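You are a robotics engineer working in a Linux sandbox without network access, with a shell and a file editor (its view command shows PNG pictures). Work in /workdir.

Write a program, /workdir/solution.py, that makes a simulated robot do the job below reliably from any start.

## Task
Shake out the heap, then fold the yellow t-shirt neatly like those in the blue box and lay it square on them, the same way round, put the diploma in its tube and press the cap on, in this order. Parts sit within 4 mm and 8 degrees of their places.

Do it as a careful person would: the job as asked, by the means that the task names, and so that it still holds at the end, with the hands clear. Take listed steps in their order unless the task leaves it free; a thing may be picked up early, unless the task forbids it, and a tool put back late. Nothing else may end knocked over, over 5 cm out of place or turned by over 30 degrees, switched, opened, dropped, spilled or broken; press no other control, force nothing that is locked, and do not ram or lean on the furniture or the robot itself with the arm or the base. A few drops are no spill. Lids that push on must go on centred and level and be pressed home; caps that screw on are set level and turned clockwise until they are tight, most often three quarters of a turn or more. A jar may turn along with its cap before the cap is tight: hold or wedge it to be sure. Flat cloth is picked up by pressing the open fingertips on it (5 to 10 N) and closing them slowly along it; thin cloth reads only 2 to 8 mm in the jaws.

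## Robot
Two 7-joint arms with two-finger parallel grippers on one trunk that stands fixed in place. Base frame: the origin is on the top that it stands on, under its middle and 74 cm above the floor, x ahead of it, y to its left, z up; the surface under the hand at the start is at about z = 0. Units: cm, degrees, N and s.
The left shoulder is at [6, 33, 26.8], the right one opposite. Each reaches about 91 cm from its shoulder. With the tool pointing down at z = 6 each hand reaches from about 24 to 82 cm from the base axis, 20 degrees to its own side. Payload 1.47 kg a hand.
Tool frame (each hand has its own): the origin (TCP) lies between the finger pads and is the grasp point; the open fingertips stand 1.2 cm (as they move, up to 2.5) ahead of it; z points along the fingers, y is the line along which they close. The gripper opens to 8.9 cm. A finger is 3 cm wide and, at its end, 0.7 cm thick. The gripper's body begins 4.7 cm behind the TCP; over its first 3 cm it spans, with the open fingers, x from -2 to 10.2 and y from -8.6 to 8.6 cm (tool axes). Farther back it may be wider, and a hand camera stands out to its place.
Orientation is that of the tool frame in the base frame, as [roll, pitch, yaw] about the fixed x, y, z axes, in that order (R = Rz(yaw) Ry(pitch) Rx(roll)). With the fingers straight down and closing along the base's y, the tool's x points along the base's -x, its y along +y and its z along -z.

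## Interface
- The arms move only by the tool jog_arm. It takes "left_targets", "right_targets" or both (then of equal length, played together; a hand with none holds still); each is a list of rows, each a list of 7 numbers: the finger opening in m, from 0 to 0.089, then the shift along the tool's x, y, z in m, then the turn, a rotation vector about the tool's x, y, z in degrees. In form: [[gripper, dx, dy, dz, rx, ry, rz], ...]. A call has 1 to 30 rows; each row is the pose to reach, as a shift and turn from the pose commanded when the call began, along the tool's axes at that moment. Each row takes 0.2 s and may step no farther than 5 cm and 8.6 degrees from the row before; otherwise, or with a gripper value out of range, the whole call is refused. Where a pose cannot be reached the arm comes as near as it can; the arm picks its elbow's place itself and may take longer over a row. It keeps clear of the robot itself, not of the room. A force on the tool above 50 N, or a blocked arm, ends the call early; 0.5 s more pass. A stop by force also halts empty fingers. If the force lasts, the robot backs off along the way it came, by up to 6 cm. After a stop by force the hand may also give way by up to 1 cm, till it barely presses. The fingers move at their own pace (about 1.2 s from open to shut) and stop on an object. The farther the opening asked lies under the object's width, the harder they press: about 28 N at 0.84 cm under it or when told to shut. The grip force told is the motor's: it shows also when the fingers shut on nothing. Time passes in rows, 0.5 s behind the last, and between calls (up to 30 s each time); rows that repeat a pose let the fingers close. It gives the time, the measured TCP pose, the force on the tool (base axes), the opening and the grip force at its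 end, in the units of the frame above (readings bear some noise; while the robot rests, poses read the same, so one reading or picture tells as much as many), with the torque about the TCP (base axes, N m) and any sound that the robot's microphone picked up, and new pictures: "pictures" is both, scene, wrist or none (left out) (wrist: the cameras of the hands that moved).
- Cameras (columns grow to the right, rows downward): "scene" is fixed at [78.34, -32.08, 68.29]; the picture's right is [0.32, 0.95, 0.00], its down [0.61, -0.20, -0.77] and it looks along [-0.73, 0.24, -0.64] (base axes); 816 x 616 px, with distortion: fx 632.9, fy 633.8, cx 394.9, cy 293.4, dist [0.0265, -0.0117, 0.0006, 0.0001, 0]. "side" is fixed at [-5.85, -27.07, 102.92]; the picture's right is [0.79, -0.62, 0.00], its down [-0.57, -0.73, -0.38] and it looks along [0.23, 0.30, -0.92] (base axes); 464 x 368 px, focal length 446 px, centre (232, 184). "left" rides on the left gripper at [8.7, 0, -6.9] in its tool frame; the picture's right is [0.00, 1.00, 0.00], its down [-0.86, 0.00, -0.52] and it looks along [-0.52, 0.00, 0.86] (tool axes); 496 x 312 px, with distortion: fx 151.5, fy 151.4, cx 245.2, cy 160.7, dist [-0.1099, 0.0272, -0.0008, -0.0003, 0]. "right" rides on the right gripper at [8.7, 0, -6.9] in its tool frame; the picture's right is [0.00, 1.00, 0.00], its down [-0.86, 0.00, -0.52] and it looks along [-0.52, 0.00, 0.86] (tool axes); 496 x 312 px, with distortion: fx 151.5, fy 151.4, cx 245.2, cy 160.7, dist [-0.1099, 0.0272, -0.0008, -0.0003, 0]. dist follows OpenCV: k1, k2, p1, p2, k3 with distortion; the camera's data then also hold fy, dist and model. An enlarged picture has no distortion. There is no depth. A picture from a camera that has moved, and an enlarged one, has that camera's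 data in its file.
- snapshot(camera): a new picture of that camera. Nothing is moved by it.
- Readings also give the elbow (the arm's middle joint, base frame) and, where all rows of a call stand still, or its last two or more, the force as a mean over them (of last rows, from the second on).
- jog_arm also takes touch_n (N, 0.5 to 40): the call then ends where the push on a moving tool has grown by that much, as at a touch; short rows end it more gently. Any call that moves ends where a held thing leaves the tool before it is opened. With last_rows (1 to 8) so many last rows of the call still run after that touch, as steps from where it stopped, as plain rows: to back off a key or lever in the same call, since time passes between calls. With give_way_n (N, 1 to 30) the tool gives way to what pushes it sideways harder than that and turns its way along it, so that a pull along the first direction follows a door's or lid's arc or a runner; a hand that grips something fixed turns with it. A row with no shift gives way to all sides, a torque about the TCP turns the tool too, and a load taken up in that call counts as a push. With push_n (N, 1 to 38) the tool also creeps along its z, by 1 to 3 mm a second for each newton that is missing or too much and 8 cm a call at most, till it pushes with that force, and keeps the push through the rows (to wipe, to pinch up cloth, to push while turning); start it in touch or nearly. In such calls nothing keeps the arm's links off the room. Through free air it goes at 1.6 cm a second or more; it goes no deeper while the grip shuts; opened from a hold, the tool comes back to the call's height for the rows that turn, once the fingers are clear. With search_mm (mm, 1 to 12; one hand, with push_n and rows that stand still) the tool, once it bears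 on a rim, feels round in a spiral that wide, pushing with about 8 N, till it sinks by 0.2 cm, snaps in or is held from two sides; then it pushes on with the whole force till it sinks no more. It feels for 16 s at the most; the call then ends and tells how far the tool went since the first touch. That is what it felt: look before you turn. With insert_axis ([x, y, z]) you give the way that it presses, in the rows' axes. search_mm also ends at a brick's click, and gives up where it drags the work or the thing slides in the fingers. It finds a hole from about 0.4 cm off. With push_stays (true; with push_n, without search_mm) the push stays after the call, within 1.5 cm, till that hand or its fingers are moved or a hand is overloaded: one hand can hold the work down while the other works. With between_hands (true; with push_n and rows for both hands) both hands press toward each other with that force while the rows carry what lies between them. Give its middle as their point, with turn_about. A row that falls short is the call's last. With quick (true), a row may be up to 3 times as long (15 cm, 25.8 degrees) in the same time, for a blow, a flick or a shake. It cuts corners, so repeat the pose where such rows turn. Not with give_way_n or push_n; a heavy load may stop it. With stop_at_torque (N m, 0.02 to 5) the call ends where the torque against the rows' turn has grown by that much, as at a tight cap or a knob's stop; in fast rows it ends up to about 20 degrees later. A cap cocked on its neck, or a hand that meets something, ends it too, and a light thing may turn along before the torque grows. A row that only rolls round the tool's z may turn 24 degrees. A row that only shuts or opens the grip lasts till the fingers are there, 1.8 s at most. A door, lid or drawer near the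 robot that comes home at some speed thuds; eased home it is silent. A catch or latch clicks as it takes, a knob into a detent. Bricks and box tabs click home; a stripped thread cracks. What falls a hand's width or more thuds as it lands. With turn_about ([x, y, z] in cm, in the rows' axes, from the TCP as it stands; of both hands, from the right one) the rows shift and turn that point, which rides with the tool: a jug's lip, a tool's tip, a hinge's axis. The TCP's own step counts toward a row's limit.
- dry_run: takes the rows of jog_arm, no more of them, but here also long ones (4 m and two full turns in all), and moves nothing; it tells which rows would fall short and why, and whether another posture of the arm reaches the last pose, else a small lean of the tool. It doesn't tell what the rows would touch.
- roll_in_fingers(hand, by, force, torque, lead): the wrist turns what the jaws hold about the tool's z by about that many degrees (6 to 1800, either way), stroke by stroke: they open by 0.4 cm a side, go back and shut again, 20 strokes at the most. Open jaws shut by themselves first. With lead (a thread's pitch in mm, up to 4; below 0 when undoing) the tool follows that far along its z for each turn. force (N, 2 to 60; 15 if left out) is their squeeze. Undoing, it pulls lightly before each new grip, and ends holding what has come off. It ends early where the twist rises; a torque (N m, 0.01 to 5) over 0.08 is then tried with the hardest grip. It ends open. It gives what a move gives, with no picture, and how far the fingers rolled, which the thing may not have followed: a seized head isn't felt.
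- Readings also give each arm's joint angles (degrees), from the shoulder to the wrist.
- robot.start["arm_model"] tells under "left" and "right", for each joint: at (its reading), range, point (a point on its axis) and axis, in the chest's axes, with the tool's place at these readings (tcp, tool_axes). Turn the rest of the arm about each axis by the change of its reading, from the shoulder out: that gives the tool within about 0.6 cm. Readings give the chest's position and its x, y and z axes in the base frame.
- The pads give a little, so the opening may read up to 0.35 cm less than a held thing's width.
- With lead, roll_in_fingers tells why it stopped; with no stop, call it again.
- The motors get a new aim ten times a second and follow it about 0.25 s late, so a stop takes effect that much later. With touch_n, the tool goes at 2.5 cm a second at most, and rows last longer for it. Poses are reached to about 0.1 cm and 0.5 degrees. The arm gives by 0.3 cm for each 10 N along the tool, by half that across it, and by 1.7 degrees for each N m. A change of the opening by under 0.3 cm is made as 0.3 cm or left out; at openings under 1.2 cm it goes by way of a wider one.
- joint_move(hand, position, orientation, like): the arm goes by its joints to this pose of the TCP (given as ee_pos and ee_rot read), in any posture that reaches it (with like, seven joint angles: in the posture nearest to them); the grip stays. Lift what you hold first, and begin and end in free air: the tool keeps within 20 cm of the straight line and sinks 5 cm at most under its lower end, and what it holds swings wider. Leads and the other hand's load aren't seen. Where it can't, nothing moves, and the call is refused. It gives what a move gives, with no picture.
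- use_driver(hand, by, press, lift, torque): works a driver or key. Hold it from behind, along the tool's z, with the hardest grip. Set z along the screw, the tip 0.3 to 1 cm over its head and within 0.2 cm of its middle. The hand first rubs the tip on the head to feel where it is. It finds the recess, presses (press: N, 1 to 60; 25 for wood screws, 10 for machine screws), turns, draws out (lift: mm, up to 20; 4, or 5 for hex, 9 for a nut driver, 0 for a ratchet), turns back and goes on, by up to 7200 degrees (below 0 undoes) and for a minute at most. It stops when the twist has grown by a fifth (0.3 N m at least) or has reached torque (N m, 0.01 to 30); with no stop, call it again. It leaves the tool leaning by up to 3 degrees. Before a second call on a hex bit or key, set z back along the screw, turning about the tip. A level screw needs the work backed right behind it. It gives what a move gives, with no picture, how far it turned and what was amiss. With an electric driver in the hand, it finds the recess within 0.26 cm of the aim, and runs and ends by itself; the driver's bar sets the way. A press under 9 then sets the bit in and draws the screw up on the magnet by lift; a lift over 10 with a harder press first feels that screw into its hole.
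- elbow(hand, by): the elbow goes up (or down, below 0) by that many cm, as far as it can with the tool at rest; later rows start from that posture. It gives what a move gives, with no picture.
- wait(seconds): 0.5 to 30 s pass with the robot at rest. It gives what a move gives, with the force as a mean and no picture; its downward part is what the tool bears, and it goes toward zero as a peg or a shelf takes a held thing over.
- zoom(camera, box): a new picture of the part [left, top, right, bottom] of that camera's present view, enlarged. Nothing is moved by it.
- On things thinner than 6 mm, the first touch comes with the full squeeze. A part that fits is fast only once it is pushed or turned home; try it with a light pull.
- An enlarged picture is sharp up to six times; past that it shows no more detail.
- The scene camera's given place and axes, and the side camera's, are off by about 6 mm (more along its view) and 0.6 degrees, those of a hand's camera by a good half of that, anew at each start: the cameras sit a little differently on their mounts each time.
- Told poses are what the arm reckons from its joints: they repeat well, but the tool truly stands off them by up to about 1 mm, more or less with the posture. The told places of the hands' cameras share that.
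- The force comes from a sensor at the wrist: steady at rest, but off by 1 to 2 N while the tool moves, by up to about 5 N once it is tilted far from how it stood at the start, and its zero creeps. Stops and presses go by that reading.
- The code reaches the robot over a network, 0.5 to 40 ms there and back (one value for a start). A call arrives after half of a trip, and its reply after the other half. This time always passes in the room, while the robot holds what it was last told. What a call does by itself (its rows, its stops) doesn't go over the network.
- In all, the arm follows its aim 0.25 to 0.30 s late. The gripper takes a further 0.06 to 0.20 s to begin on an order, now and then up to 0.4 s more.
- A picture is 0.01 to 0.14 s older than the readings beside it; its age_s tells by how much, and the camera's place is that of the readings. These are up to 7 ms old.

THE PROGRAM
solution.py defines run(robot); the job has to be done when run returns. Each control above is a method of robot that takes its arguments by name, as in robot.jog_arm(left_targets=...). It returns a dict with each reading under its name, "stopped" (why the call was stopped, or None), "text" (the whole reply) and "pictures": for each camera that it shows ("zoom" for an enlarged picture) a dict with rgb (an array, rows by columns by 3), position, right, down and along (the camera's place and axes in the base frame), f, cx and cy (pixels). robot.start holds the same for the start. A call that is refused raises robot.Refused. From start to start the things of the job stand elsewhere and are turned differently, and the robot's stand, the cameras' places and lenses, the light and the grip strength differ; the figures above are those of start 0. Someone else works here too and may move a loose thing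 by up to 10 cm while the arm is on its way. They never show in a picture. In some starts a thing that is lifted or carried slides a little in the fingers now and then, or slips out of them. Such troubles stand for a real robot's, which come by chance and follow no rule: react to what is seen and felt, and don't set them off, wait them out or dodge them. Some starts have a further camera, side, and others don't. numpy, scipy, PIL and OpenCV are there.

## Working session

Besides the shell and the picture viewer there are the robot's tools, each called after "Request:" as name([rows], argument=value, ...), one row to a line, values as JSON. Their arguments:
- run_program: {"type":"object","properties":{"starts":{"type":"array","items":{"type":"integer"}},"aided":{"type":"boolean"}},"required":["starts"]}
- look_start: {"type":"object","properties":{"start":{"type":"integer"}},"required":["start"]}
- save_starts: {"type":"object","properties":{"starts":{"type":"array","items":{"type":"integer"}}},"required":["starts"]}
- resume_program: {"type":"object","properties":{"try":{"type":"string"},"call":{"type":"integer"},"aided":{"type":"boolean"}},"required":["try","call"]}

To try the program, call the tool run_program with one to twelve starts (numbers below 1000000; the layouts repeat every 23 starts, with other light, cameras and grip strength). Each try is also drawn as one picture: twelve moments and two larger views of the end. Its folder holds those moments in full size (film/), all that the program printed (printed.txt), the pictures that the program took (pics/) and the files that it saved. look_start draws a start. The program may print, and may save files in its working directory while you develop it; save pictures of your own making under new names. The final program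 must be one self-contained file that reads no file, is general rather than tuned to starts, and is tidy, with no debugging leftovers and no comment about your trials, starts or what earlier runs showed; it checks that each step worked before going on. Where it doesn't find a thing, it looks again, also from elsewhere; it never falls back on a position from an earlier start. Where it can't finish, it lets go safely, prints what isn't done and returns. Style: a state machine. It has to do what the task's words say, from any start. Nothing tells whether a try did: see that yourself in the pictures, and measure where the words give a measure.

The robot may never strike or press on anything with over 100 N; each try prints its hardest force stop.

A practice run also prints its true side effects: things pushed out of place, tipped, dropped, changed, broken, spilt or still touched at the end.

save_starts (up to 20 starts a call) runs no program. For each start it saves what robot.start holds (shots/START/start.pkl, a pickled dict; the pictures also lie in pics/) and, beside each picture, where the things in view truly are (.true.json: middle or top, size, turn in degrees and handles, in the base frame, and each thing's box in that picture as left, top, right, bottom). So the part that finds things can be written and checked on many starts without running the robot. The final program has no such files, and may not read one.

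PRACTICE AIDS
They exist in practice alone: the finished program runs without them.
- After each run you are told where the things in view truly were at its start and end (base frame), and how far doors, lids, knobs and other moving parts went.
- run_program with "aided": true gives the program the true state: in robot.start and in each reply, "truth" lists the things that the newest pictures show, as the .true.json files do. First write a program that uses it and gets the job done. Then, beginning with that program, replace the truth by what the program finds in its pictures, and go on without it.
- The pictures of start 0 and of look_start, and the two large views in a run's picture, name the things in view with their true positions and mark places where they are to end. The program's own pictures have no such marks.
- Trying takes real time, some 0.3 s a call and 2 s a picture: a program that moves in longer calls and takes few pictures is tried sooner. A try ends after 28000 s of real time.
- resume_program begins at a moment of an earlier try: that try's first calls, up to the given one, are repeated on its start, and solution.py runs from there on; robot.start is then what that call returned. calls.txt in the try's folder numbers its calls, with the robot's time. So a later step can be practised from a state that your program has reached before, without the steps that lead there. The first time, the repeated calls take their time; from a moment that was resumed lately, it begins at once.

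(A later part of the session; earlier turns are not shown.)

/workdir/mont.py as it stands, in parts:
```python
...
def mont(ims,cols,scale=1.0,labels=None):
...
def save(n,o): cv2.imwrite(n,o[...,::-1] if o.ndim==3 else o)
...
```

```bash
cd /workdir && cat src/c_see.py src/c_shirt.py
```

```text
# ---------------------------------------------------------------- pictures

def project(picture, points):
    """The pixels at which a picture shows points of the base frame."""
    x, y, z = ((points - picture["position"]) @ picture[axis] for axis in ("right", "down", "along"))
    x, y = x / np.maximum(z, 0.1), y / np.maximum(z, 0.1)
    k1, k2, p1, p2, k3 = np.zeros(5) if picture.get("dist") is None else picture["dist"]
    r = x * x + y * y
    gain = 1 + r * (k1 + r * (k2 + r * k3))
    x, y = x * gain + 2 * p1 * x * y + p2 * (r + 2 * x * x), y * gain + p1 * (r + 2 * y * y) + 2 * p2 * x * y
    return np.stack([x * picture["f"] + picture["cx"], y * picture.get("fy", picture["f"]) + picture["cy"]], -1)


def table_colour(picture):
    """The colour of the table top, which fills most of a picture from above."""
    rgb = cv2.blur(picture["rgb"], (5, 5))[::4, ::4].reshape(-1, 3).astype(float)
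    grey = rgb[rgb.min(1) > 0.65 * rgb.max(1)]
    return np.median(grey[grey.sum(1) > np.percentile(grey.sum(1), 35)], axis=0)


class Chart:
    """A picture redrawn as a map of a level plane, with the table's colour as white."""

    def __init__(self, picture, white, middle, reach, scale=5):
        self.camera, self.scale, self.z = np.array(picture["position"], float), scale, middle[2]
        self.origin = np.array(middle[:2]) - reach
        self.grid = self.place(np.moveaxis(np.indices((int(2 * reach * scale) + 1,) * 2), 0, -1))
        pixels = project(picture, self.grid).astype(np.float32)
        self.rgb = cv2.remap(cv2.GaussianBlur((picture["rgb"] / white).astype(np.float32), (0, 0), 0.8),
                             pixels, None, cv2.INTER_LINEAR, borderMode=cv2.BORDER_REPLICATE)
        self.seen = ((pixels >= 0) & (pixels < picture["rgb"].shape[1::-1])).all(-1)
        r, g, b = np.moveaxis(self.rgb + 0.01, -1, 0)
        warm = self.seen & (g > 0.66 * r) & (r > 0.14)
        self.yellow = warm & (g < r) & (b / g < 0.9 * g / r - 0.14)
        self.brown = warm & (g < 0.85 * r) & (b < 0.76 * g) & ~self.yellow
        self.red = self.seen & (g < 0.62 * r) & (b > 0.6 * g) & (b < 0.75 * r) & (r > 0.25)
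        self.blue = self.seen & (r < 0.7 * b) & (g < 0.9 * b) & (b > 0.1)
        self.green = self.seen & (g > 1.08 * r) & (g > 1.18 * b) & (g > 0.2)

    def place(self, index):
        xy = np.asarray(index) / self.scale + self.origin
        return np.concatenate([xy, np.full(xy.shape[:-1] + (1,), self.z)], -1)

    def index(self, points):
        return (np.asarray(points)[..., :2] - self.origin) * self.scale

    def sample(self, field, points):
        index = np.moveaxis(self.index(np.atleast_2d(points)), -1, 0)
        return ndimage.map_coordinates(field.astype(np.float32, copy=False), index, order=1, mode="nearest")

    def raised(self, points, z):
        """Where what is drawn at the points truly is, if it lies at height z."""
        return self.camera + (points - self.camera) * (self.camera[2] - z) / (self.camera[2] - points[..., 2:])

    def area(self, mask):
        return mask.sum() / self.scale ** 2

    def morph(self, mask, operation, size):
        kernel = cv2.getStructuringElement(cv2.MORPH_ELLIPSE, (int(size * self.scale) | 1,) * 2)
        return cv2.morphologyEx(mask.astype(np.uint8), operation, kernel) > 0

    def blobs(self, mask, least):
        """The connected parts of a mask that cover at least so many square cm, largest first."""
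        labels, _ = ndimage.label(mask)
        sizes = np.bincount(labels.ravel())[1:] / self.scale ** 2
        return [labels == i + 1 for i in np.argsort(-sizes) if sizes[i] >= least]

    def outside(self, mask):
        """For each cell, how far it lies outside the mask (below zero inside)."""
        inner, outer = (cv2.distanceTransform(m.astype(np.uint8), cv2.DIST_L2, 5) for m in (mask, ~mask))
        return (outer - inner + mask - 0.5) / self.scale

    def outline(self, mask):
        contours, _ = cv2.findContours(mask.astype(np.uint8), cv2.RETR_EXTERNAL, cv2.CHAIN_APPROX_NONE)
        return self.place(max(contours, key=len)[:, 0, ::-1])

    def cloth(self):
        """The yellow garments in view, largest first."""
        mask = ndimage.binary_fill_holes(self.morph(self.morph(self.yellow, cv2.MORPH_OPEN, 0.6), cv2.MORPH_CLOSE, 1.0))
        return self.blobs(self.morph(mask, cv2.MORPH_OPEN, 1.0), 60)

    def rims(self, radius):
        """Centres of round edges of about a radius, clearest first; the side away from the camera counts most."""
        logs = cv2.GaussianBlur(np.log(self.rgb + 0.25), (0, 0), 0.04 * self.scale)
        gx, gy = (np.gradient(logs, axis=axis) for axis in (0, 1))
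        strength = np.sqrt((gx * gx + gy * gy).sum(-1))
        weight = self.seen / (strength + 1e-6) / (strength + 0.08)
        cos, sin = weight * (gx * gx - gy * gy).sum(-1), weight * 2 * (gx * gy).sum(-1)
        span = int(1.3 * radius * self.scale)
        x, y = np.mgrid[-span:span + 1, -span:span + 1] / self.scale
        bearing = np.arctan2(y, x)
        far = 0.3 + (np.cos(bearing - np.radians(azimuth(self.grid.mean((0, 1)) - self.camera))) > -0.1)
        scores = []
        for size in radius * np.array([0.96, 1, 1.04]):
            ring = far * np.exp(-((np.hypot(x, y) - size) * self.scale) ** 2)
            ring = ring / ring.sum() * np.exp(2j * bearing)
            scores.append(cv2.filter2D(cos, -1, ring.real) + cv2.filter2D(sin, -1, ring.imag))
        score = np.max(scores, axis=0)
        peaks = np.argwhere((score > 0.28) & (score == ndimage.maximum_filter(score, span)))
        return self.place(peaks[np.argsort(-score[tuple(peaks.T)])])

    def near(self, point, radius):
        return np.hypot(*np.moveaxis(self.grid[..., :2] - point[:2], -1, 0)) < radius


# ---------------------------------------------------------------- the round things

@dataclass(frozen=True)
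class Round:
    name: str
    top: float
    rim: float
    width: float
    squeeze: float = 0.0


TUBE = Round("tube", 16.3, 1.87, 4.2)
DIPLOMA = Round("diploma", 15.4, 1.27, 2.7, 0.8)
CAP = Round("cap", 2.5, 2.15, 4.4, 1.0)
SOCKET_TOP = 4.6
# How far the top of a cap that is home stands above the tube's mouth.
CAP_RISE = 0.85


def find_round(chart, thing):
    """The centre of the thing's top in a chart of that height, or None."""
    for centre in chart.rims(thing.rim)[:12]:
        inside = chart.near(centre, 0.7 * thing.rim)
        colour = np.median(chart.rgb[inside], axis=0)
        if thing is TUBE:
            fits = colour[0] < 0.45 and 1.5 < chart.area(chart.blue & chart.near(centre, 7)) < 40
        elif thing is DIPLOMA:
            rim = np.percentile(chart.rgb[chart.near(centre, 1.1 * thing.rim) & ~inside], 75, axis=0)
            fits = rim.min() > max(0.45, 0.62 * rim.max()) and 0.6 * colour.max() < colour.min() < 0.75 * rim.min()
        else:
            fits = chart.yellow[inside].mean() > 0.8 and chart.area(chart.yellow & chart.near(centre, 4)) < 27
        if fits:
            return centre
    return None


# ---------------------------------------------------------------- the shirt

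# The shirt lying flat: half its width, its length, and how far its star lies below the collar's tips.
HALF_WIDTH, LENGTH, STAR_DROP = 15.9, 42.3, 14.4
# Its top edge: distances from the middle, and how far the edge lies below the collar's tips there.
NECKLINE = ([0, 3.3, 5.1, 6.3, 11], [1.3, 1.0, 0, 1.0, 2.9])
# The line of print above the star is wider than this, the one below it narrower.
CAPTION_WIDTH = 10.4


@dataclass
class Frame:
    """A place on the table with a direction: up points from a shirt's hem to its collar."""
    origin: np.ndarray
    angle: float

    @property
    def up(self):
        return heading(self.angle)

    @property
    def across(self):
        return heading(self.angle - 90)

    def __call__(self, across, up, z=0.0):
        return at(self.origin, z) + np.multiply.outer(across, self.across) + np.multiply.outer(up, self.up)

    def local(self, points):
        return (points - self.origin) @ self.across, (points - self.origin) @ self.up

    def turned(self, degrees):
        return Frame(self.origin, wrap(self.angle + degrees))


@dataclass
class Grip:
    """A spot for the fingertips, and the compass direction along which they close."""
    spot: np.ndarray
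    outward: float
    opening: float = 4.0
    tilt: tuple = (0, 0)
    askew: float = 0.0
    play: float = 15.0


class Garment:
    """The silhouette of a shirt in a chart."""

    def __init__(self, chart, mask):
        self.chart, self.mask = chart, mask
        self.cells, self.edge = chart.grid[mask], chart.outline(mask)
        stars = chart.blobs(chart.red & mask, 3)
        self.star = chart.grid[stars[0]].mean(0) if stars else None
        self.openness = chart.area(mask) / (2 * HALF_WIDTH * LENGTH)

    def reach(self, frame, across):
        """How far it reaches up a frame, within a finger's width of a line."""
        a, up = frame.local(self.edge)
        return np.median([up[np.abs(a - across - off) < 0.2].max(initial=-99) for off in (-1, 0, 1)])

    def sides(self, frame, up):
        """How far it reaches to the right and to the left of a frame's line."""
        return np.array([self.reach(frame.turned(-90 * s), -s * up) for s in (1, -1)])

    def collar(self, angle):
        """The middle between the collar's tips, where the top edge is most like the neckline."""
        frame, spots = Frame(self.star, angle), np.arange(-6.5, 6.6, 0.25)
        across, up = frame.local(self.edge)
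        fits = []
        for middle in np.arange(-4, 4.1, 0.25):
            top = np.where(np.abs(across - middle - spots[:, None]) < 0.2, up, 0).max(1) + np.interp(np.abs(spots), *NECKLINE)
            line = np.polyfit(spots, top, 1)
            fits.append((np.std(top - np.polyval(line, spots)) + 0.015 * middle ** 2, middle, line[1]))
        return frame(*min(fits)[1:])

    def spine(self, angle):
        """For a shirt lying at full length, print up: its middle line from the collar, and its length."""
        if self.star is None:
            return None, 0
        rough = Frame(self.collar(angle), angle)
        length = self.reach(rough.turned(180), 0)
        right, left = self.sides(rough, 6 - length)
        middle = HALF_WIDTH - left if 22 < right + left < 27.5 else (right - left) / 2
        spine = Frame(rough.origin, azimuth(rough.origin - rough(middle, 6 - length)))
        aside, up = spine.local(self.star)
        if abs(length - LENGTH + 0.5) > 3.5 or abs(aside) > 2.2 or abs(up + STAR_DROP) > 3 or abs(wrap(spine.angle - angle)) > 15:
            return None, 0
        return spine, length

    def box(self, angle):
        """The middle and direction (the one nearest to angle) of a folded shirt, and its width and length."""
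        step = (np.roll(self.edge, 4 * self.chart.scale, axis=0) - self.edge)[:, :2] @ [1, 1j]
        square = np.degrees(np.angle((step ** 4).sum())) / 4
        for _ in range(3):
            off = (np.degrees(np.angle(step)) - square + 45) % 90 - 45
            square += np.average(off, weights=np.exp(-(off / 12) ** 2))
        frame = Frame(np.zeros(3), angle + (square - angle + 45) % 90 - 45)
        across, up = frame.local(self.cells)
        sides, ends = np.percentile(across, [5, 95]), np.percentile(up, [0.3, 99.7])
        return Frame(frame(sides.mean(), ends.mean()), frame.angle), np.array([np.ptp(sides) / 0.9, np.ptp(ends) + 0.4])

    def end(self, toward):
        """The side facing a direction: a frame on it pointing outward, half its width, and how unlike the hem it is."""
        left, right = (self.edge[(self.edge @ heading(toward + s * 35)).argmax()] for s in (1, -1))
        frame, half = Frame(at(left + right, 0) / 2, azimuth(left - right) - 90), norm(left - right) / 2
        bow = [self.reach(frame, across) for across in (-9, -3, 3, 9)]
        flanks = np.ravel([self.sides(frame, -depth) for depth in (3, 5, 7)]) - HALF_WIDTH + 0.5
        return frame, half, np.minimum(np.abs(np.r_[bow, flanks]), 4).mean()

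    def end_grips(self, toward):
        """Grips just inside the two corners of the side facing a direction."""
        frame, half, _ = self.end(toward)
        return [Grip(frame(across, self.reach(frame, across) - 1.1), frame.angle, 3.4) for across in (1.8 - half, half - 1.8)]

    def chest_grips(self, angle):
        """Pairs of grips at the arms of a shirt lying open, the widest first."""
        frame = Frame(self.cells.mean(0), angle)
        up = min(self.reach(frame, s * 14) for s in (-1, 1)) - 5.5
        return [[Grip(frame(s * half, up), angle) for s in (-1, 1)] for half in (14, -14, 12, -12)]

    def tips(self):
        """Grips at the pointed ends of a crumpled shirt, each with how blunt it is."""
        chart, edge = self.chart, self.edge
        blunt = 20 * chart.sample(cv2.GaussianBlur(self.mask.astype(np.float32), (0, 0), 1.8 * chart.scale), edge)
        for i in np.flatnonzero(blunt == ndimage.minimum_filter1d(blunt, 4 * chart.scale, mode="wrap")):
            outward = azimuth(edge[i] - chart.grid[self.mask & chart.near(edge[i], 3.5)].mean(0))
            yield Grip(at(edge[i] - 2.2 * heading(outward), 0), outward), blunt[i]

    def far_grips(self, let_go_at):
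        """Pairs of pointed ends, the farthest apart first; after a hold by two hands, with the end that hung lowest."""
        held = Frame(let_go_at[0], azimuth(let_go_at[0] - let_go_at[1])) if len(let_go_at) == 2 else None
        pairs = []
        for (a, blunt_a), (b, blunt_b) in itertools.combinations(self.tips(), 2):
            hung = max(abs(held.local(grip.spot)[0]) for grip in (a, b)) if held else 0
            pairs.append((blunt_a + blunt_b - norm(a.spot - b.spot) - 2 * hung, [a, b]))
        return [grips for _, grips in sorted(pairs, key=lambda pair: pair[0])]


def hanging_chart(picture, left, right):
    """A chart of the upright plane through two fingertips, with x along them and y up."""
    along = heading(azimuth(left - right))
    axes = np.array([along, UP, np.cross(along, UP)])
    view = {**picture, **{name: axes @ picture[name] for name in ("right", "down", "along")},
            "position": axes @ (picture["position"] - (left + right) / 2)}
    return Chart(view, table_colour(picture), np.array([0, -8.0, 0]), 18, 4)


def shows_front(chart):
    """Whether a shirt hung up by its sleeves is seen from the front; its collar may hang over with the upper line of print."""
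    x, y = chart.grid[..., 0], chart.grid[..., 1]
    cloth = chart.morph(chart.morph(chart.yellow, cv2.MORPH_CLOSE, 3.5), cv2.MORPH_ERODE, 1.0) & (np.abs(x) < 13)
    if chart.area(chart.red & cloth & (y < -6)) > 5:
        return True
    cloth &= np.abs(y + 5) < 5
    if not cloth.any():
        return False
    blueness = chart.rgb[..., 2] / (chart.rgb[..., 0] + 0.01)
    ink = cloth & (blueness > np.median(blueness[cloth]) + 0.3)
    lines = chart.blobs(chart.morph(ink, cv2.MORPH_DILATE, 1.5), 8)
    return bool(lines) and np.ptp(x[lines[0] & ink]) < CAPTION_WIDTH
```

```bash
cd /workdir && for s in 0 1 2 3 4 6; do grep -A9 "STATE insert_diploma" runs/020_start$s/log.txt | grep " take " | sed 's/ Q .*//' | cut -c1-100 | tail -2; done; grep -n "blocked\|force on the tool" runs/020_start{5,7,9,12}/log.txt | cut -c1-330; ls runs/020_start7/pics | grep scene | tr '\n' ' '; echo; ls runs/020_start12/pics | grep scene | tr '\n' ' '
```

```text
[253.7|2732] take r:[41.1,-18.4,17.0] [120,0,0] F[-0.3,0.2,0.3] w4.51   
[255.8|2735] take r:[41.1,-18.4,13.0] [120,0,0] F[-0.2,-0.2,0.3] w4.51   
[223.4|2257] take r:[41.0,-18.4,17.0] [120,0,0] F[-0.1,0.0,0.0] w4.56   
[225.5|2261] take r:[41.1,-18.5,13.1] [120,0,0] F[-0.1,0.2,0.0] w4.56   
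[220.2|2276] take r:[41.1,-18.3,17.0] [120,0,0] F[-0.3,-0.2,0.3] w4.48   
[222.4|2281] take r:[41.1,-18.4,13.0] [120,0,0] F[0.1,0.1,0.0] w4.48   
[216.1|2252] take r:[41.1,-18.4,17.0] [119,0,0] F[-0.7,0.2,0.0] w4.44   
[218.2|2255] take r:[41.1,-18.5,13.1] [120,0,0] F[-0.7,0.1,-0.2] w4.44   
[221.4|2361] take r:[41.1,-18.3,17.0] [120,0,0] F[-0.1,0.2,-0.4] w4.49   
[223.6|2363] take r:[41.2,-18.5,13.0] [120,0,0] F[0.1,0.2,-0.1] w4.49   
[313.7|3035] take r:[41.0,-18.4,17.0] [120,0,0] F[-0.3,0.0,0.2] w4.51   
[315.9|3038] take r:[41.0,-18.5,13.0] [120,0,0] F[0.2,-0.2,0.2] w4.51   
runs/020_start7/log.txt:45:[106.2|1336] put_back l:[8.7,12.3,46.8] [-27,28,-17] F[-0.2,0.2,0.5] w0.00 r:[33.6,-0.2,46.7] [154,13,-9] F[-0.1,-0.5,0.8] w0.29  stopped in row 10 (left hand): the arm was blocked  Q [-34,45,135,97,3,124,87] [44,1,-5,72,17,110,-110]
runs/020_start7/log.txt:46:while letting go: stopped in row 10 (left hand): the arm was blocked; the commanded pose is now the measured one
runs/020_start7/log.txt:48:[112.8|1393] look l:[8.7,11.1,47.1] [-27,28,-17] F[-0.3,0.5,0.3] w2.48 <1 2.8> stopped (left hand): the arm was blocked  Q [-32,43,133,95,3,124,86]
runs/020_start7/log.txt:49:[115.2|1398] look l:[9.4,10.5,46.0] [-27,28,-18] F[-0.4,0.3,0.3] w2.48 r:[33.8,-1.0,44.9] [154,11,-8] F[0.3,-0.3,0.3] w2.81  stopped in row 2 (left hand): the arm was blocked (upper arm on something outside)  Q [-32,44,132,96,2,124,85] [44,-1,-4,78,13,106,-111]
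runs/020_start7/log.txt:50:while letting go: stopped in row 2 (left hand): the arm was blocked (upper arm on something outside); the commanded pose is now the measured one
runs/020_start7/log.txt:192:[499.6|5089] look l:[28.6,12.3,28.2] [-40,7,-15] F[-0.2,0.3,1.2] w2.52 r:[30.6,-13.5,28.6] [85,5,-22] F[-0.2,-0.4,0.0] w2.52  stopped in row 4 (left hand): the arm was blocked (upper arm on something outside)  Q [-88,24,144,121,-16,96,21] [17,-8,0,116,-156,-72,105]
runs/020_start7/log.txt:193:EXC assess: stopped in row 4 (left hand): the arm was blocked (upper arm on something outside); the commanded pose is now the measured one
runs/020_start12/log.txt:154:[361.8|4053] lay l:[4.9,-21.5,1.7] [-8,5,20] F[0.2,-0.2,-0.4] w0.35 r:[38.3,-19.0,3.3] [193,-43,5] F[-3.8,-0.2,3.1] w0.32  stopped in row 12 (right hand): the force on the tool passed its limit at 50 N (the readings are from after the stop)  Q [64,25,23,130,-21,8,97] [24,-6,9,164,-117,28,-48]
runs/020_start12/log.txt:155:EXC spread: stopped in row 12 (right hand): the force on the tool passed its limit at 50 N (the readings are from after the stop); the commanded pose is now the measured one
runs/020_start12/log.txt:160:[384.0|4329] open_up l:[24.3,17.7,9.4] [-101,4,-5] F[0.0,-0.1,-0.1] w2.85 r:[17.4,-6.4,9.4] [78,-2,-5] F[-0.5,0.0,-0.1] w2.85  stopped in row 3 (left hand): the arm was blocked (upper arm on something outside)  Q [58,-34,-19,164,-14,56,-49] [42,-34,28,166,24,42,-29]
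runs/020_start12/log.txt:161:while letting go: stopped in row 3 (left hand): the arm was blocked (upper arm on something outside); the commanded pose is now the measured one
000_scene.json 000_scene.png 025_scene.json 025_scene.png 028_scene.json 028_scene.png 055_scene.json 055_scene.png 062_scene.json 062_scene.png 077_scene.json 077_scene.png 080_scene.json 080_scene.png 101_scene.json 101_scene.png 122_scene.json 122_scene.png 146_scene.json 146_scene.png 161_scene.json 161_scene.png 176_scene.json 176_scene.png 188_scene.json 188_scene.png 191_scene.json 191_scene.png 208_scene.json 208_scene.png 217_scene.json 217_scene.png 246_scene.json 246_scene.png 262_scene.json 262_scene.png 279_scene.json 279_scene.png 290_scene.json 290_scene.png 309_scene.json 309_scene.png 312_scene.json 312_scene.png 317_scene.json 317_scene.png 320_scene.json 320_scene.png 327_scene.json 327_scene.png 
000_scene.json 000_scene.png 020_scene.json 020_scene.png 023_scene.json 023_scene.png 044_scene.json 044_scene.png 060_scene.json 060_scene.png 073_scene.json 073_scene.png 095_scene.json 095_scene.png 103_scene.json 103_scene.png 119_scene.json 119_scene.png 122_scene.json 122_scene.png 135_scene.json 135_scene.png 138_scene.json 138_scene.png 151_scene.json 151_scene.png 154_scene.json 154_scene.png 173_scene.json 173_scene.png 182_scene.json 182_scene.png 203_scene.json 203_scene.png 219_scene.json 219_scene.png 238_scene.json 238_scene.png 253_scene.json 253_scene.png 264_scene.json 264_scene.png 275_scene.json 275_scene.png 278_scene.json 278_scene.png 293_scene.json 293_scene.png 311_scene.json 311_scene.png 323_scene.json 323_scene.png 333_scene.json 333_scene.png 344_scene.json 344_scene.png 347_scene.json 347_scene.png 364_scene.json 364_scene.png 378_scene.json 378_scene.png 389_scene.json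 389_scene.png 406_scene.json 406_scene.png 409_scene.json 409_scene.png 412_scene.json 412_scene.png 415_scene.json 415_scene.png 423_scene.json 423_scene.png 
```

```bash
cd /workdir && cat fake2.py t_rec.py ft.sh; cat t_hem.py; cat seq.py
```

```text
# offline stand-in that replays the pictures of a real run; usage: fake2.py run start...
import sys,pickle,builtins,numpy as np,cv2,os,traceback,glob,json
src=open('fake.py').read().split('for k in sys.argv')[0];exec(src)
os.makedirs('/tmp/f',exist_ok=True);os.chdir('/tmp/f');sys.path.insert(0,'/workdir')
from mont import loadpic
J=G['Job'];RUN=sys.argv[1]
class F2(Fake):
    def __init__(s,k,d):
        Fake.__init__(s,k);Z=[loadpic(f) for f in sorted(glob.glob(f'/workdir/runs/{RUN}_start{d}/pics/*zoom.png'))]
        s.shirt=[z for z in Z if z['position'][2]>49];s.pile=[z for z in Z if z['position'][0]<-8];s.round=[z for z in Z if z['position'][0]>0 and 42<z['position'][2]<46]
        s.scene=loadpic(sorted(glob.glob(f'/workdir/runs/{RUN}_start{d}/pics/*scene.png'))[1]);s.n=0;s.m=0
    def snapshot(s,camera): return {'pictures':{camera:s.scene}}
    def reply(s,extra=''):
        d=Fake.reply(s,extra)
        for h in s.a:
            w=d[h+'_width'];d[h+'_width']=2.65 if abs(w-1.9)<.01 else 4.36 if abs(w-3.4)<.01 else max(.7,w);E=s.__dict__.setdefault('E',set());v=G['V']('slip')
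            if v and v[1]==h and G['_S']['done'] and 'x' not in E and w==0: E|={h,'x'}
            if w>1: E.discard(h)
            if h in E: d[h+'_width']=0
            d[h+'_grasp_force']=20*(d[h+'_width']>w)
        return d
    def jog_arm(s,**kw):
        G['THINGS']=job[0].hands.things
        if kw.get('touch_n') and 'left_targets' in kw:
            for h in('left','right'): kw[h+'_targets']=kw[h+'_targets'][:max(1,len(kw[h+'_targets'])-5)]
            return {**Fake.jog_arm(s,**kw),'stopped':'as was asked'}
        return Fake.jog_arm(s,**kw)
job=[0]
def enlarge(s,middle,reach):
    r=s.robot;names=[x.name for x in traceback.extract_stack()]
    if 'see_pile' in names: return r.pile[-('check_stack' in names)]
    if 'find_round_things' in names or 'check_cap' in names: return r.round[0]
    if 'see_shirt' in names: r.n=min(r.n+1,len(r.shirt)-1)
    return r.shirt[r.n]
J.enlarge=enlarge
loc=J.locate
def locate(s,thing):
    f=G['find_round'];G['find_round']=lambda c,t:s.found[t]
    try: return loc(s,thing)
    finally: G['find_round']=f
J.locate=locate
cc=J.check_cap
def check_cap(s):
    f=G['find_round'];G['find_round']=lambda c,t:s.found[t]
    try: return cc(s)
    finally: G['find_round']=f
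J.cap_height=lambda s:.8
ct=J.check_tube
def check_tube(s):
    f=G['find_round'];G['find_round']=lambda c,t:s.found[G['TUBE']] if s.visits['insert_diploma'] else None
    try: return ct(s)
    finally: G['find_round']=f
J.check_tube=check_tube
i0=J.__init__
def init(s,r): i0(s,r);job[0]=s
J.__init__=init
for a in sys.argv[2:]:
    k=int(a);builtins.print('---',a);G['run'](F2(k,k))
# plans single states on recorded pictures: t_rec.py run start:idx,idx:state ...
import sys
args=sys.argv[2:];sys.argv=sys.argv[:2]
exec(open('/workdir/fake2.py').read())
import re
for a in args:
    k,idxs,states=a.split(':');k=int(k)
    for i in map(int,idxs.split(',')):
      for st in states.split(','):
        out=[];G['print']=lambda *a,**k:out.append(' '.join(map(str,a)))
        r=F2(k,k);j=J(r);j.visits['survey']=1;j.survey();r.n=i-1;j.visits['shake_out']=2;j.let_go_at=[np.array([25,18,9.]),np.array([27,-20,9.])];nxt=j.assess();out.clear()
        st,*slip=st.split('/');G['VAR']['slip']=[(st,slip[0],int(slip[1]))] if slip else [0];G['_S'].update(state=st,n=None,done=False);G['_K'][0]=int(os.environ.get('K',0))
        try:
            try:
                getattr(j,st)()
                if st=='measure_pile': G['_S']['state']='measure_pile';j.stack();j.check_stack()
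            except G['Trouble'] as e:
                if 'FORCED' not in str(e): raise
                out.append('EXC slip %s'%j.dangles());j.draw_out()
            j.see_shirt()
        except G['Trouble'] as e: out.append('EXC '+str(e))
        if os.environ.get('V'): builtins.print(*[re.sub(r' Q .*','',o)[:220] for o in out],sep='\n')
        builtins.print(k,i,nxt.__name__,'->',st,*slip,*[x for o in out for x in re.findall(r'<\d+ [-\d.]+>|!!\w+=(?:-|0)[\d.]+|EXC.*',o)],flush=True)
sh mk.sh d_job dev2 >/dev/null
export OMP_NUM_THREADS=1 OPENBLAS_NUM_THREADS=1
python fake2.py $1 $2 > /tmp/o1.txt & python fake2.py $1 $3 > /tmp/o2.txt; wait
cat /tmp/o1.txt /tmp/o2.txt > /tmp/o.txt
python - <<'F'
import re
for part in open('/tmp/o.txt').read().split('--- ')[1:]:
    L=part.split('\n');out=[]
    for l in L:
        m=re.search(r'<(\d+) ([-\d.]+)>',l);w=[x for x in re.findall(r'!!(\w+=[-\d.]+)',l) if float(x.split('=')[1])<1.0]
        if (m and (int(m[1]) or float(m[2])<1.7)) or w: out.append(f"{l.split('.')[0][1:]}:{l.split()[1]}{m[0] if m else ''}{','.join(w)}")
        if l.startswith('EXC'): out.append(l[:150])
    print(L[0],re.findall(r'\n\[(\S+)\]',part)[-1],'el',part.count('ELBOW'),*out)
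F
import sys,glob,runpy,os,numpy as np,json
from mont import loadpic
os.chdir('/tmp');G=runpy.run_path('/workdir/solution.py');os.chdir('/workdir')
def shirts(d):
    Z=[loadpic(f) for f in sorted(glob.glob(d+'/pics/*zoom.png')) if json.load(open(f[:-4]+'.json'))['position'][2]>49]
    w=G['table_colour'](Z[0])
    for z in Z[1:]:
        c=G['Chart'](z,w,G['at'](z['position'],.6),35)
        m=[m for m in c.cloth() if c.grid[m][:,0].mean()>-5 and c.seen[c.morph(m,1,1)].all()]
        if m: yield G['Garment'](c,m[0])
if __name__=='__main__':
  for k in sys.argv[2:]:
    o=[]
    for i,g in enumerate(shirts(f'runs/{sys.argv[1]}_start{k}')):
        e,h,m=min(map(g.end,range(0,360,15)),key=lambda e:e[2])
        if m<2 and .3<g.openness<.83 and not g.spine(93)[0]: o.append(f'{i+1}:{e.angle:.0f}° h{h:.1f} m{m:.2f} o{g.openness:.2f};')
    print(k,*o)
# seq.py run W start:first-last ...
import sys,glob
from mont import *
ims=[];lab=[];W=int(sys.argv[2])
for a in sys.argv[3:]:
    k,r=a.split(':')
    for part in r.split(','):
        lo,hi=(part.split('-')*2)[:2] if '-' not in part else part.split('-')
        for i in range(int(lo),int(hi)+1):
            im=cv2.imread(f'runs/{sys.argv[1]}_start{k}/dbg_{i:02d}.png')
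            if im is not None: ims.append(cv2.resize(im[...,::-1],(W,W),interpolation=cv2.INTER_AREA));lab.append(f'{k} {i}')
save('v/a.png',mont(ims,1800//W,1,lab))
```

```bash
cd /workdir && for s in 0 1 2 3 4 6; do grep -A22 "STATE insert_diploma" runs/020_start$s/log.txt | grep " take \| insert_dip" | sed 's/ Q .*//' | cut -c1-100 | sed -n '3,8p' | awk '{printf "%s %s | ", $5,$6}'; echo; done; grep -i "grasp\|take" runs/020_start2/calls.txt | head -3; cat runs/020_start2/printed.txt | head; sed -n 1,70p fake.py
```

```text
F[-0.3,0.2,0.3] w4.51 | F[-0.2,-0.2,0.3] w4.51 | F[-0.3,-0.2,0.4] w2.65 | F[-0.6,0.0,0.2] w2.65 | F[-0.3,0.1,0.5] w2.65 | F[-0.2,-0.2,0.1] w2.65 | 
F[-0.1,0.0,0.0] w4.56 | F[-0.1,0.2,0.0] w4.56 | F[0.0,0.2,0.2] w2.61 | F[-0.3,0.2,-0.2] w2.57 | F[-0.1,0.1,0.0] w2.57 | F[-0.2,0.1,0.1] w2.57 | 
F[-0.3,-0.2,0.3] w4.48 | F[0.1,0.1,0.0] w4.48 | F[-0.2,0.0,0.4] w2.44 | F[-0.4,-0.2,0.1] w2.40 | F[-0.3,-0.1,0.3] w2.40 | F[0.0,0.1,0.5] w2.40 | 
F[-0.7,0.2,0.0] w4.44 | F[-0.7,0.1,-0.2] w4.44 | F[-0.7,0.1,-0.1] w2.52 | F[-0.6,-0.1,-0.4] w2.52 | F[-0.4,0.2,-0.3] w2.52 | F[-0.6,-0.2,-0.5] w2.52 | 
F[-0.1,0.2,-0.4] w4.49 | F[0.1,0.2,-0.1] w4.49 | F[0.0,0.1,-0.1] w2.65 | F[0.1,0.3,-0.3] w2.65 | F[0.1,0.1,-0.3] w2.65 | F[0.2,0.2,-0.1] w2.65 | 
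F[-0.3,0.0,0.2] w4.51 | F[0.2,-0.2,0.2] w4.51 | F[0.2,0.0,0.5] w2.64 | F[-0.2,-0.1,-0.2] w2.64 | F[-0.1,-0.1,0.5] w2.64 | F[0.2,0.0,0.4] w2.64 | 
import sys,pickle,builtins,numpy as np
from scipy.spatial.transform import Rotation
import runpy
S=runpy.run_path('solution.py');G=S['run'].__globals__;G['print']=builtins.print
class Fake:
    class Refused(Exception):pass
    def __init__(s,k):
        s.start=pickle.load(open(f'/workdir/shots/{k}/start.pkl','rb'));s.t=0
        s.a={h:G['Arm'](s.start,h) for h in G['HANDS']};s.q={h:np.radians([s.start[h+'_joint angles']]) for h in s.a};s.w={h:8.9 for h in s.a}
    def reply(s,extra=''):
        d={'stopped':None,'clock':s.t,'extra':extra,'text':''}
        for h in s.a:
            p,R=s.a[h].forward(s.q[h])[:2]
            d.update({h+'_ee_pos':p[0].tolist(),h+'_ee_rot':Rotation.from_matrix(R[0]).as_euler('xyz',degrees=True).tolist(),h+'_force':np.degrees(s.q[h][0]).round().astype(int).tolist(),h+'_width':s.w[h],h+'_grasp_force':0,h+'_joint angles':np.degrees(s.q[h][0]).tolist()})
        return d
    def jog_arm(s,left_targets=None,right_targets=None,**kw):
        T={h:t for h,t in(('left',left_targets),('right',right_targets)) if t}
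        P={h:s.a[h].forward(s.q[h])[:2] for h in T};worst={}
        for i in range(len(next(iter(T.values())))):
            s.t+=.2
            for h in T:
                r=np.array(T[h][i]);p,R=P[h];s.w[h]=r[0]*100
                s.q[h],e=s.a[h].follow(s.q[h],p+R@r[1:4]*100,R@Rotation.from_rotvec(r[4:],degrees=True).as_matrix(),3)
                worst['miss'+h[0]]=min(worst.get('miss'+h[0],99),2.3-e[0])
            B={h:s.a[h].balls(s.q[h],s.w[h]) for h in s.a}
            for h in T: worst[h]=min(worst.get(h,99),G['clearance'](B[h],G['THINGS']).min())
            worst['arms']=min(worst.get('arms',99),G['gaps'](B['left'],G['RADII'],B['right'],G['RADII'])[0])
        s.t+=.5
        return s.reply(' '.join(f'!!{k}={v:.1f}' for k,v in worst.items() if v<2))
    def joint_move(s,hand,position,orientation,like):
        s.q[hand]=np.radians([like]);s.t+=4;return s.reply()
    def elbow(s,hand,by):
        s.q[hand]=s.a[hand].elbow_up(s.q[hand])[0];s.t+=1.3;return s.reply('ELBOW')
    def snapshot(s,camera): return {'pictures':{camera:None}}
    def zoom(s,**k): return {'pictures':{'zoom':None}}
    def wait(s,seconds): return s.reply()
for k in sys.argv[1:]:
    builtins.print('---',k);G['run'](Fake(int(k)))
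```

```bash
cd /workdir && python - <<'F'
from mont import *
ims=[cv2.imread(f)[...,::-1] for f in ['runs/020_start7/pics/077_scene.png','runs/020_start7/pics/309_scene.png','runs/020_start12/pics/264_scene.png','runs/020_start3/pics/000_scene.png']]
ims=[cv2.resize(i,(816,616)) for i in ims]
save('v/a.png',mont(ims,2,1,['a','b','c','d']))
F
```

```text
(no output)
```

View /workdir/v/a.png

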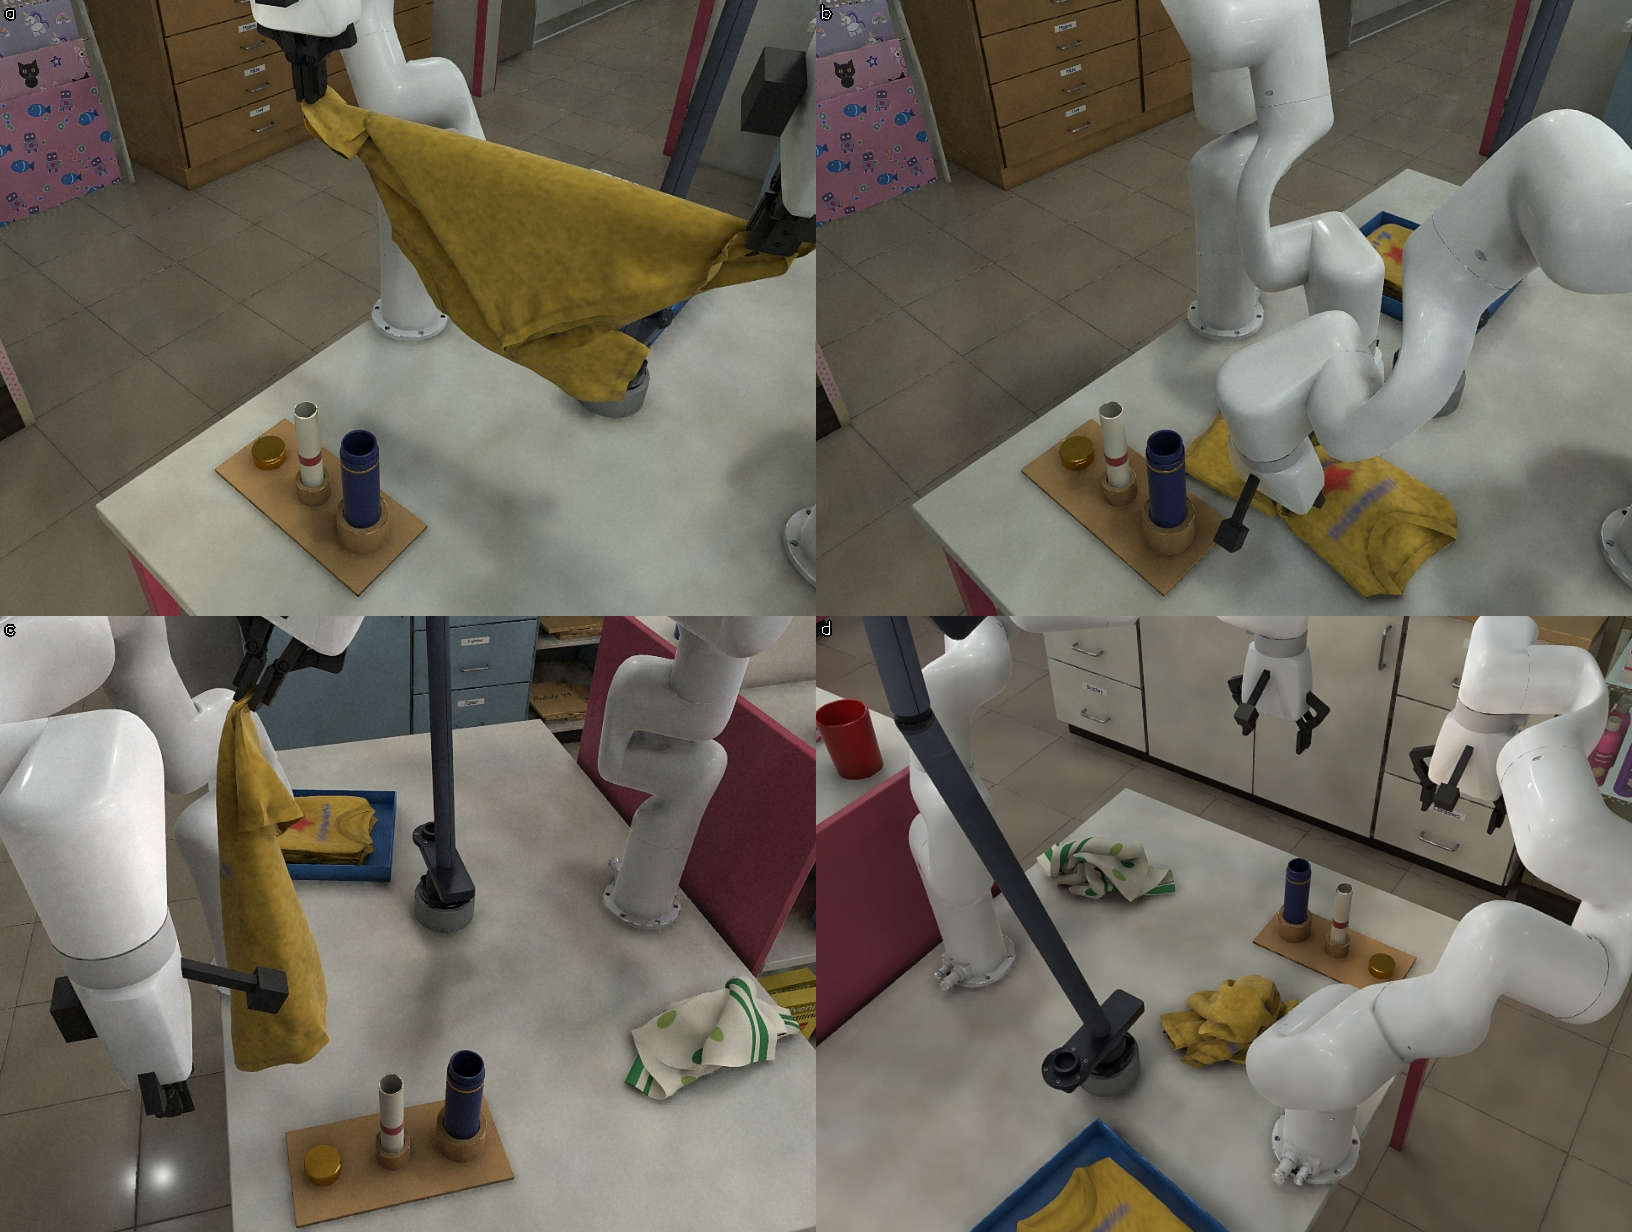

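```bash
cd /workdir && grep -v truth runs/020_start5/log.txt | sed 's/ Q .*//' | sed -n 14,48p | cut -c1-210; grep -v truth runs/020_start6/log.txt | sed 's/ Q .*//' | sed -n 17,34p | cut -c1-210
```

```text
[33.6|332] hold_up l:[27.5,5.4,37.6] [-1,1,0] F[-0.1,-0.1,0.1] w0.24 r:[28.3,-14.5,37.6] [-36,0,1] F[0.4,0.1,-0.5] w0.48   
[38.9|414] hold_up l:[26.8,15.7,38.1] [-6,8,-7] F[0.5,-1.4,-0.1] w0.24 r:[28.8,-25.0,37.8] [-36,0,0] F[-0.1,1.7,-0.3] w0.48 <0 2.2> stopped in row 12 (right hand): touch 
   front -1.0 41
[41.1|457] shake_out l:[15.7,15.7,38.9] [-6,23,-28] F[-0.2,-0.8,0.0] w0.20 r:[17.8,-24.1,37.9] [-36,0,0] F[0.1,0.9,-0.4] w0.48 <0 2.2>  
[42.5|490] shake_out l:[15.6,15.7,38.9] [-6,23,-28] F[0.1,0.6,0.5] w4.00   
[44.1|515] shake_out l:[15.6,15.7,38.9] [-6,23,-28] F[0.0,0.4,0.5] w0.00   
EXC shake_out: FORCED slip
STATE draw_out
[47.9|578] put_back l:[21.8,2.8,26.6] [14,0,0] F[-0.1,-0.1,0.2] w0.00 r:[27.7,-16.3,26.7] [-22,0,0] F[0.3,-0.1,-0.1] w0.29   
[53.9|675] draw_out l:[47.9,36.1,26.0] [14,0,0] F[0.2,0.1,0.2] w2.99 r:[19.3,16.9,53.6] [-22,6,-34] F[0.3,0.5,-0.9] w0.29 <0 2.6>  
[56.2|708] draw_out r:[19.4,16.9,53.7] [-22,5,-34] F[0.2,0.4,-0.8] w0.29   
[61.7|800] draw_out l:[48.0,36.0,26.1] [14,0,0] F[0.1,0.0,-0.1] w2.99 r:[26.3,-28.5,2.1] [-22,12,14] F[-0.3,-0.1,-0.7] w0.29   
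[63.1|819] draw_out r:[26.3,-28.5,2.2] [-22,12,14] F[0.1,-0.1,-0.8] w3.96   
STATE assess
[67.7|837] look l:[44.0,21.9,28.0] [30,0,0] F[0.1,0.0,-0.1] w2.99 r:[24.1,-10.1,40.2] [90,0,-15] F[0.2,-0.3,-0.2] w8.89 <0 3.3>  
   hem 24 2.17 478
STATE shake_out
[71.8|852] pinch l:[21.9,13.9,0.6] [-13,0,0] F[-0.2,-0.2,-0.2] w4.00 r:[27.3,-28.5,1.0] [20,15,6] F[0.0,-0.1,-0.5] w4.00 <0 2.5>  
[80.6|1018] pinch l:[22.2,13.6,0.4] [-13,0,1] F[-0.8,-1.1,9.4] w0.40 r:[27.3,-28.4,0.7] [20,15,5] F[-0.9,2.0,8.7] w0.53   
[83.6|1075] hold_up l:[27.0,10.1,45.6] [-17,0,-1] F[-0.2,-0.2,-0.9] w0.40 r:[28.6,-19.5,45.7] [16,0,0] F[0.1,-0.2,-0.5] w0.29   
[88.0|1161] hold_up l:[26.6,18.6,46.2] [-17,9,-3] F[-0.1,-1.5,-0.3] w0.40 r:[28.9,-27.9,45.9] [16,0,0] F[0.0,1.3,-0.5] w0.29 <0 3.3> stopped in row 10 (left hand): touch 
   front 1.0 47
[89.9|1188] shake_out l:[26.5,19.1,38.4] [-16,16,-5] F[0.1,-1.1,-0.2] w0.40 r:[28.9,-26.5,38.0] [16,0,0] F[0.3,1.0,-0.5] w0.29 <0 2.4>  
[92.1|1212] shake l:[26.6,18.2,38.4] [-16,15,-5] F[-0.1,-0.3,-0.4] w0.40 r:[28.9,-25.6,38.0] [16,0,0] F[0.3,0.3,-0.1] w0.29   
[96.4|1287] shake_out l:[12.7,14.6,9.9] [-17,34,-10] F[0.0,0.1,0.2] w0.40 r:[14.7,-23.3,9.4] [16,8,14] F[0.3,-0.3,-0.4] w0.29   
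[98.0|1308] shake_out l:[12.7,14.6,9.9] [-17,35,-10] F[0.3,0.3,0.2] w4.00 r:[14.7,-23.3,9.4] [16,8,14] F[0.0,-0.3,-0.5] w4.00   
STATE assess
[99.2|1317] look r:[14.8,-23.4,9.4] [16,8,14] F[0.1,-0.1,-0.6] w4.00 <0 3.0>  
[102.8|1322] look l:[44.0,22.0,28.0] [-30,0,0] F[0.0,0.0,0.0] w4.00 r:[24.0,-9.9,40.2] [90,0,-15] F[0.4,0.1,-0.3] w8.89   
   hem -8 2.14 636
STATE shake_out
[107.6|1333] pinch l:[29.8,7.4,10.0] [-41,0,0] F[-0.2,0.2,0.0] w4.00 MISS9.4 r:[13.9,-25.7,11.8] [-6,19,9] F[-0.2,-0.1,-0.8] w4.05 MISS10.3 <0 2.1>  
[108.6|1336] pinch l:[29.8,7.4,3.8] [-41,0,0] F[-0.2,0.1,0.1] w4.00 MISS3.2 r:[13.8,-25.9,8.3] [-7,24,5] F[-0.2,-0.1,-1.0] w4.05 MISS6.8   
EXC shake_out: a hand fell short of its goal
[112.3|1342] open_up l:[29.8,7.4,3.8] [-41,0,0] F[0.1,0.0,0.1] w6.49 r:[13.8,-25.9,8.3] [-7,24,5] F[-0.2,0.1,-1.0] w6.51   
[39.6|487] shake_out l:[26.7,15.2,38.4] [-42,10,-9] F[-0.1,-1.6,-0.4] w0.29 r:[28.6,-22.5,38.1] [1,0,0] F[0.1,1.0,-0.4] w0.45 <0 2.2>  
[41.2|522] shake_out r:[28.6,-22.5,38.0] [1,0,0] F[0.2,-0.2,-0.2] w3.97   
[42.8|546] shake_out r:[28.6,-22.5,38.0] [1,0,0] F[0.2,-0.2,-0.1] w0.00   
EXC shake_out: FORCED slip
STATE draw_out
[45.8|611] put_back l:[21.5,2.7,26.5] [-23,0,0] F[-0.4,0.1,-0.4] w0.29 r:[27.8,-16.5,26.5] [15,0,0] F[0.3,0.0,0.1] w0.00   
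[50.3|692] draw_out l:[26.4,-26.8,53.7] [-23,-6,34] F[0.8,0.2,-0.7] w0.24 r:[46.1,-38.0,28.2] [15,0,0] F[0.0,0.0,-0.1] w3.01 <0 3.0>  
[52.7|723] draw_out l:[26.3,-26.8,53.8] [-23,-6,34] F[0.9,0.1,-0.3] w0.24   
[58.4|800] draw_out l:[18.9,18.8,2.5] [-23,3,-20] F[0.1,-0.3,-0.1] w0.19 r:[46.1,-38.0,28.0] [15,0,0] F[0.1,0.2,-0.1] w3.01   
[59.8|817] draw_out l:[18.9,18.8,2.5] [-23,3,-20] F[0.2,0.0,0.1] w4.00   
STATE assess
[63.5|838] look l:[44.0,22.0,28.0] [-30,0,0] F[-0.5,0.1,-0.1] w4.00 r:[23.9,-10.0,40.4] [90,0,-15] F[0.4,0.2,0.3] w8.88 <0 2.7>  
   hem 16 2.24 462
STATE shake_out
[70.4|861] pinch l:[17.5,18.8,1.4] [-152,32,17] F[0.6,-1.5,-0.8] w4.03 r:[26.8,-19.9,0.6] [156,0,0] F[0.2,0.0,0.1] w3.97 <0 2.3>  
[78.5|988] pinch l:[17.2,18.5,1.1] [-152,31,18] F[2.2,-3.4,10.1] w0.64 r:[27.0,-19.8,0.3] [156,0,0] F[-0.3,0.8,7.3] w0.35   
[81.9|1043] hold_up l:[27.1,10.2,45.6] [-162,1,-1] F[0.0,0.0,-0.4] w0.45 r:[28.4,-19.6,45.7] [146,0,0] F[-0.1,0.3,-0.5] w0.32   
[85.9|1099] hold_up l:[26.6,17.7,46.1] [-162,8,-4] F[0.4,-1.6,-0.5] w0.45 r:[28.9,-27.0,45.9] [146,0,0] F[0.1,1.8,-0.6] w0.35 <0 3.3> stopped in row 9 (left hand): touch 
```

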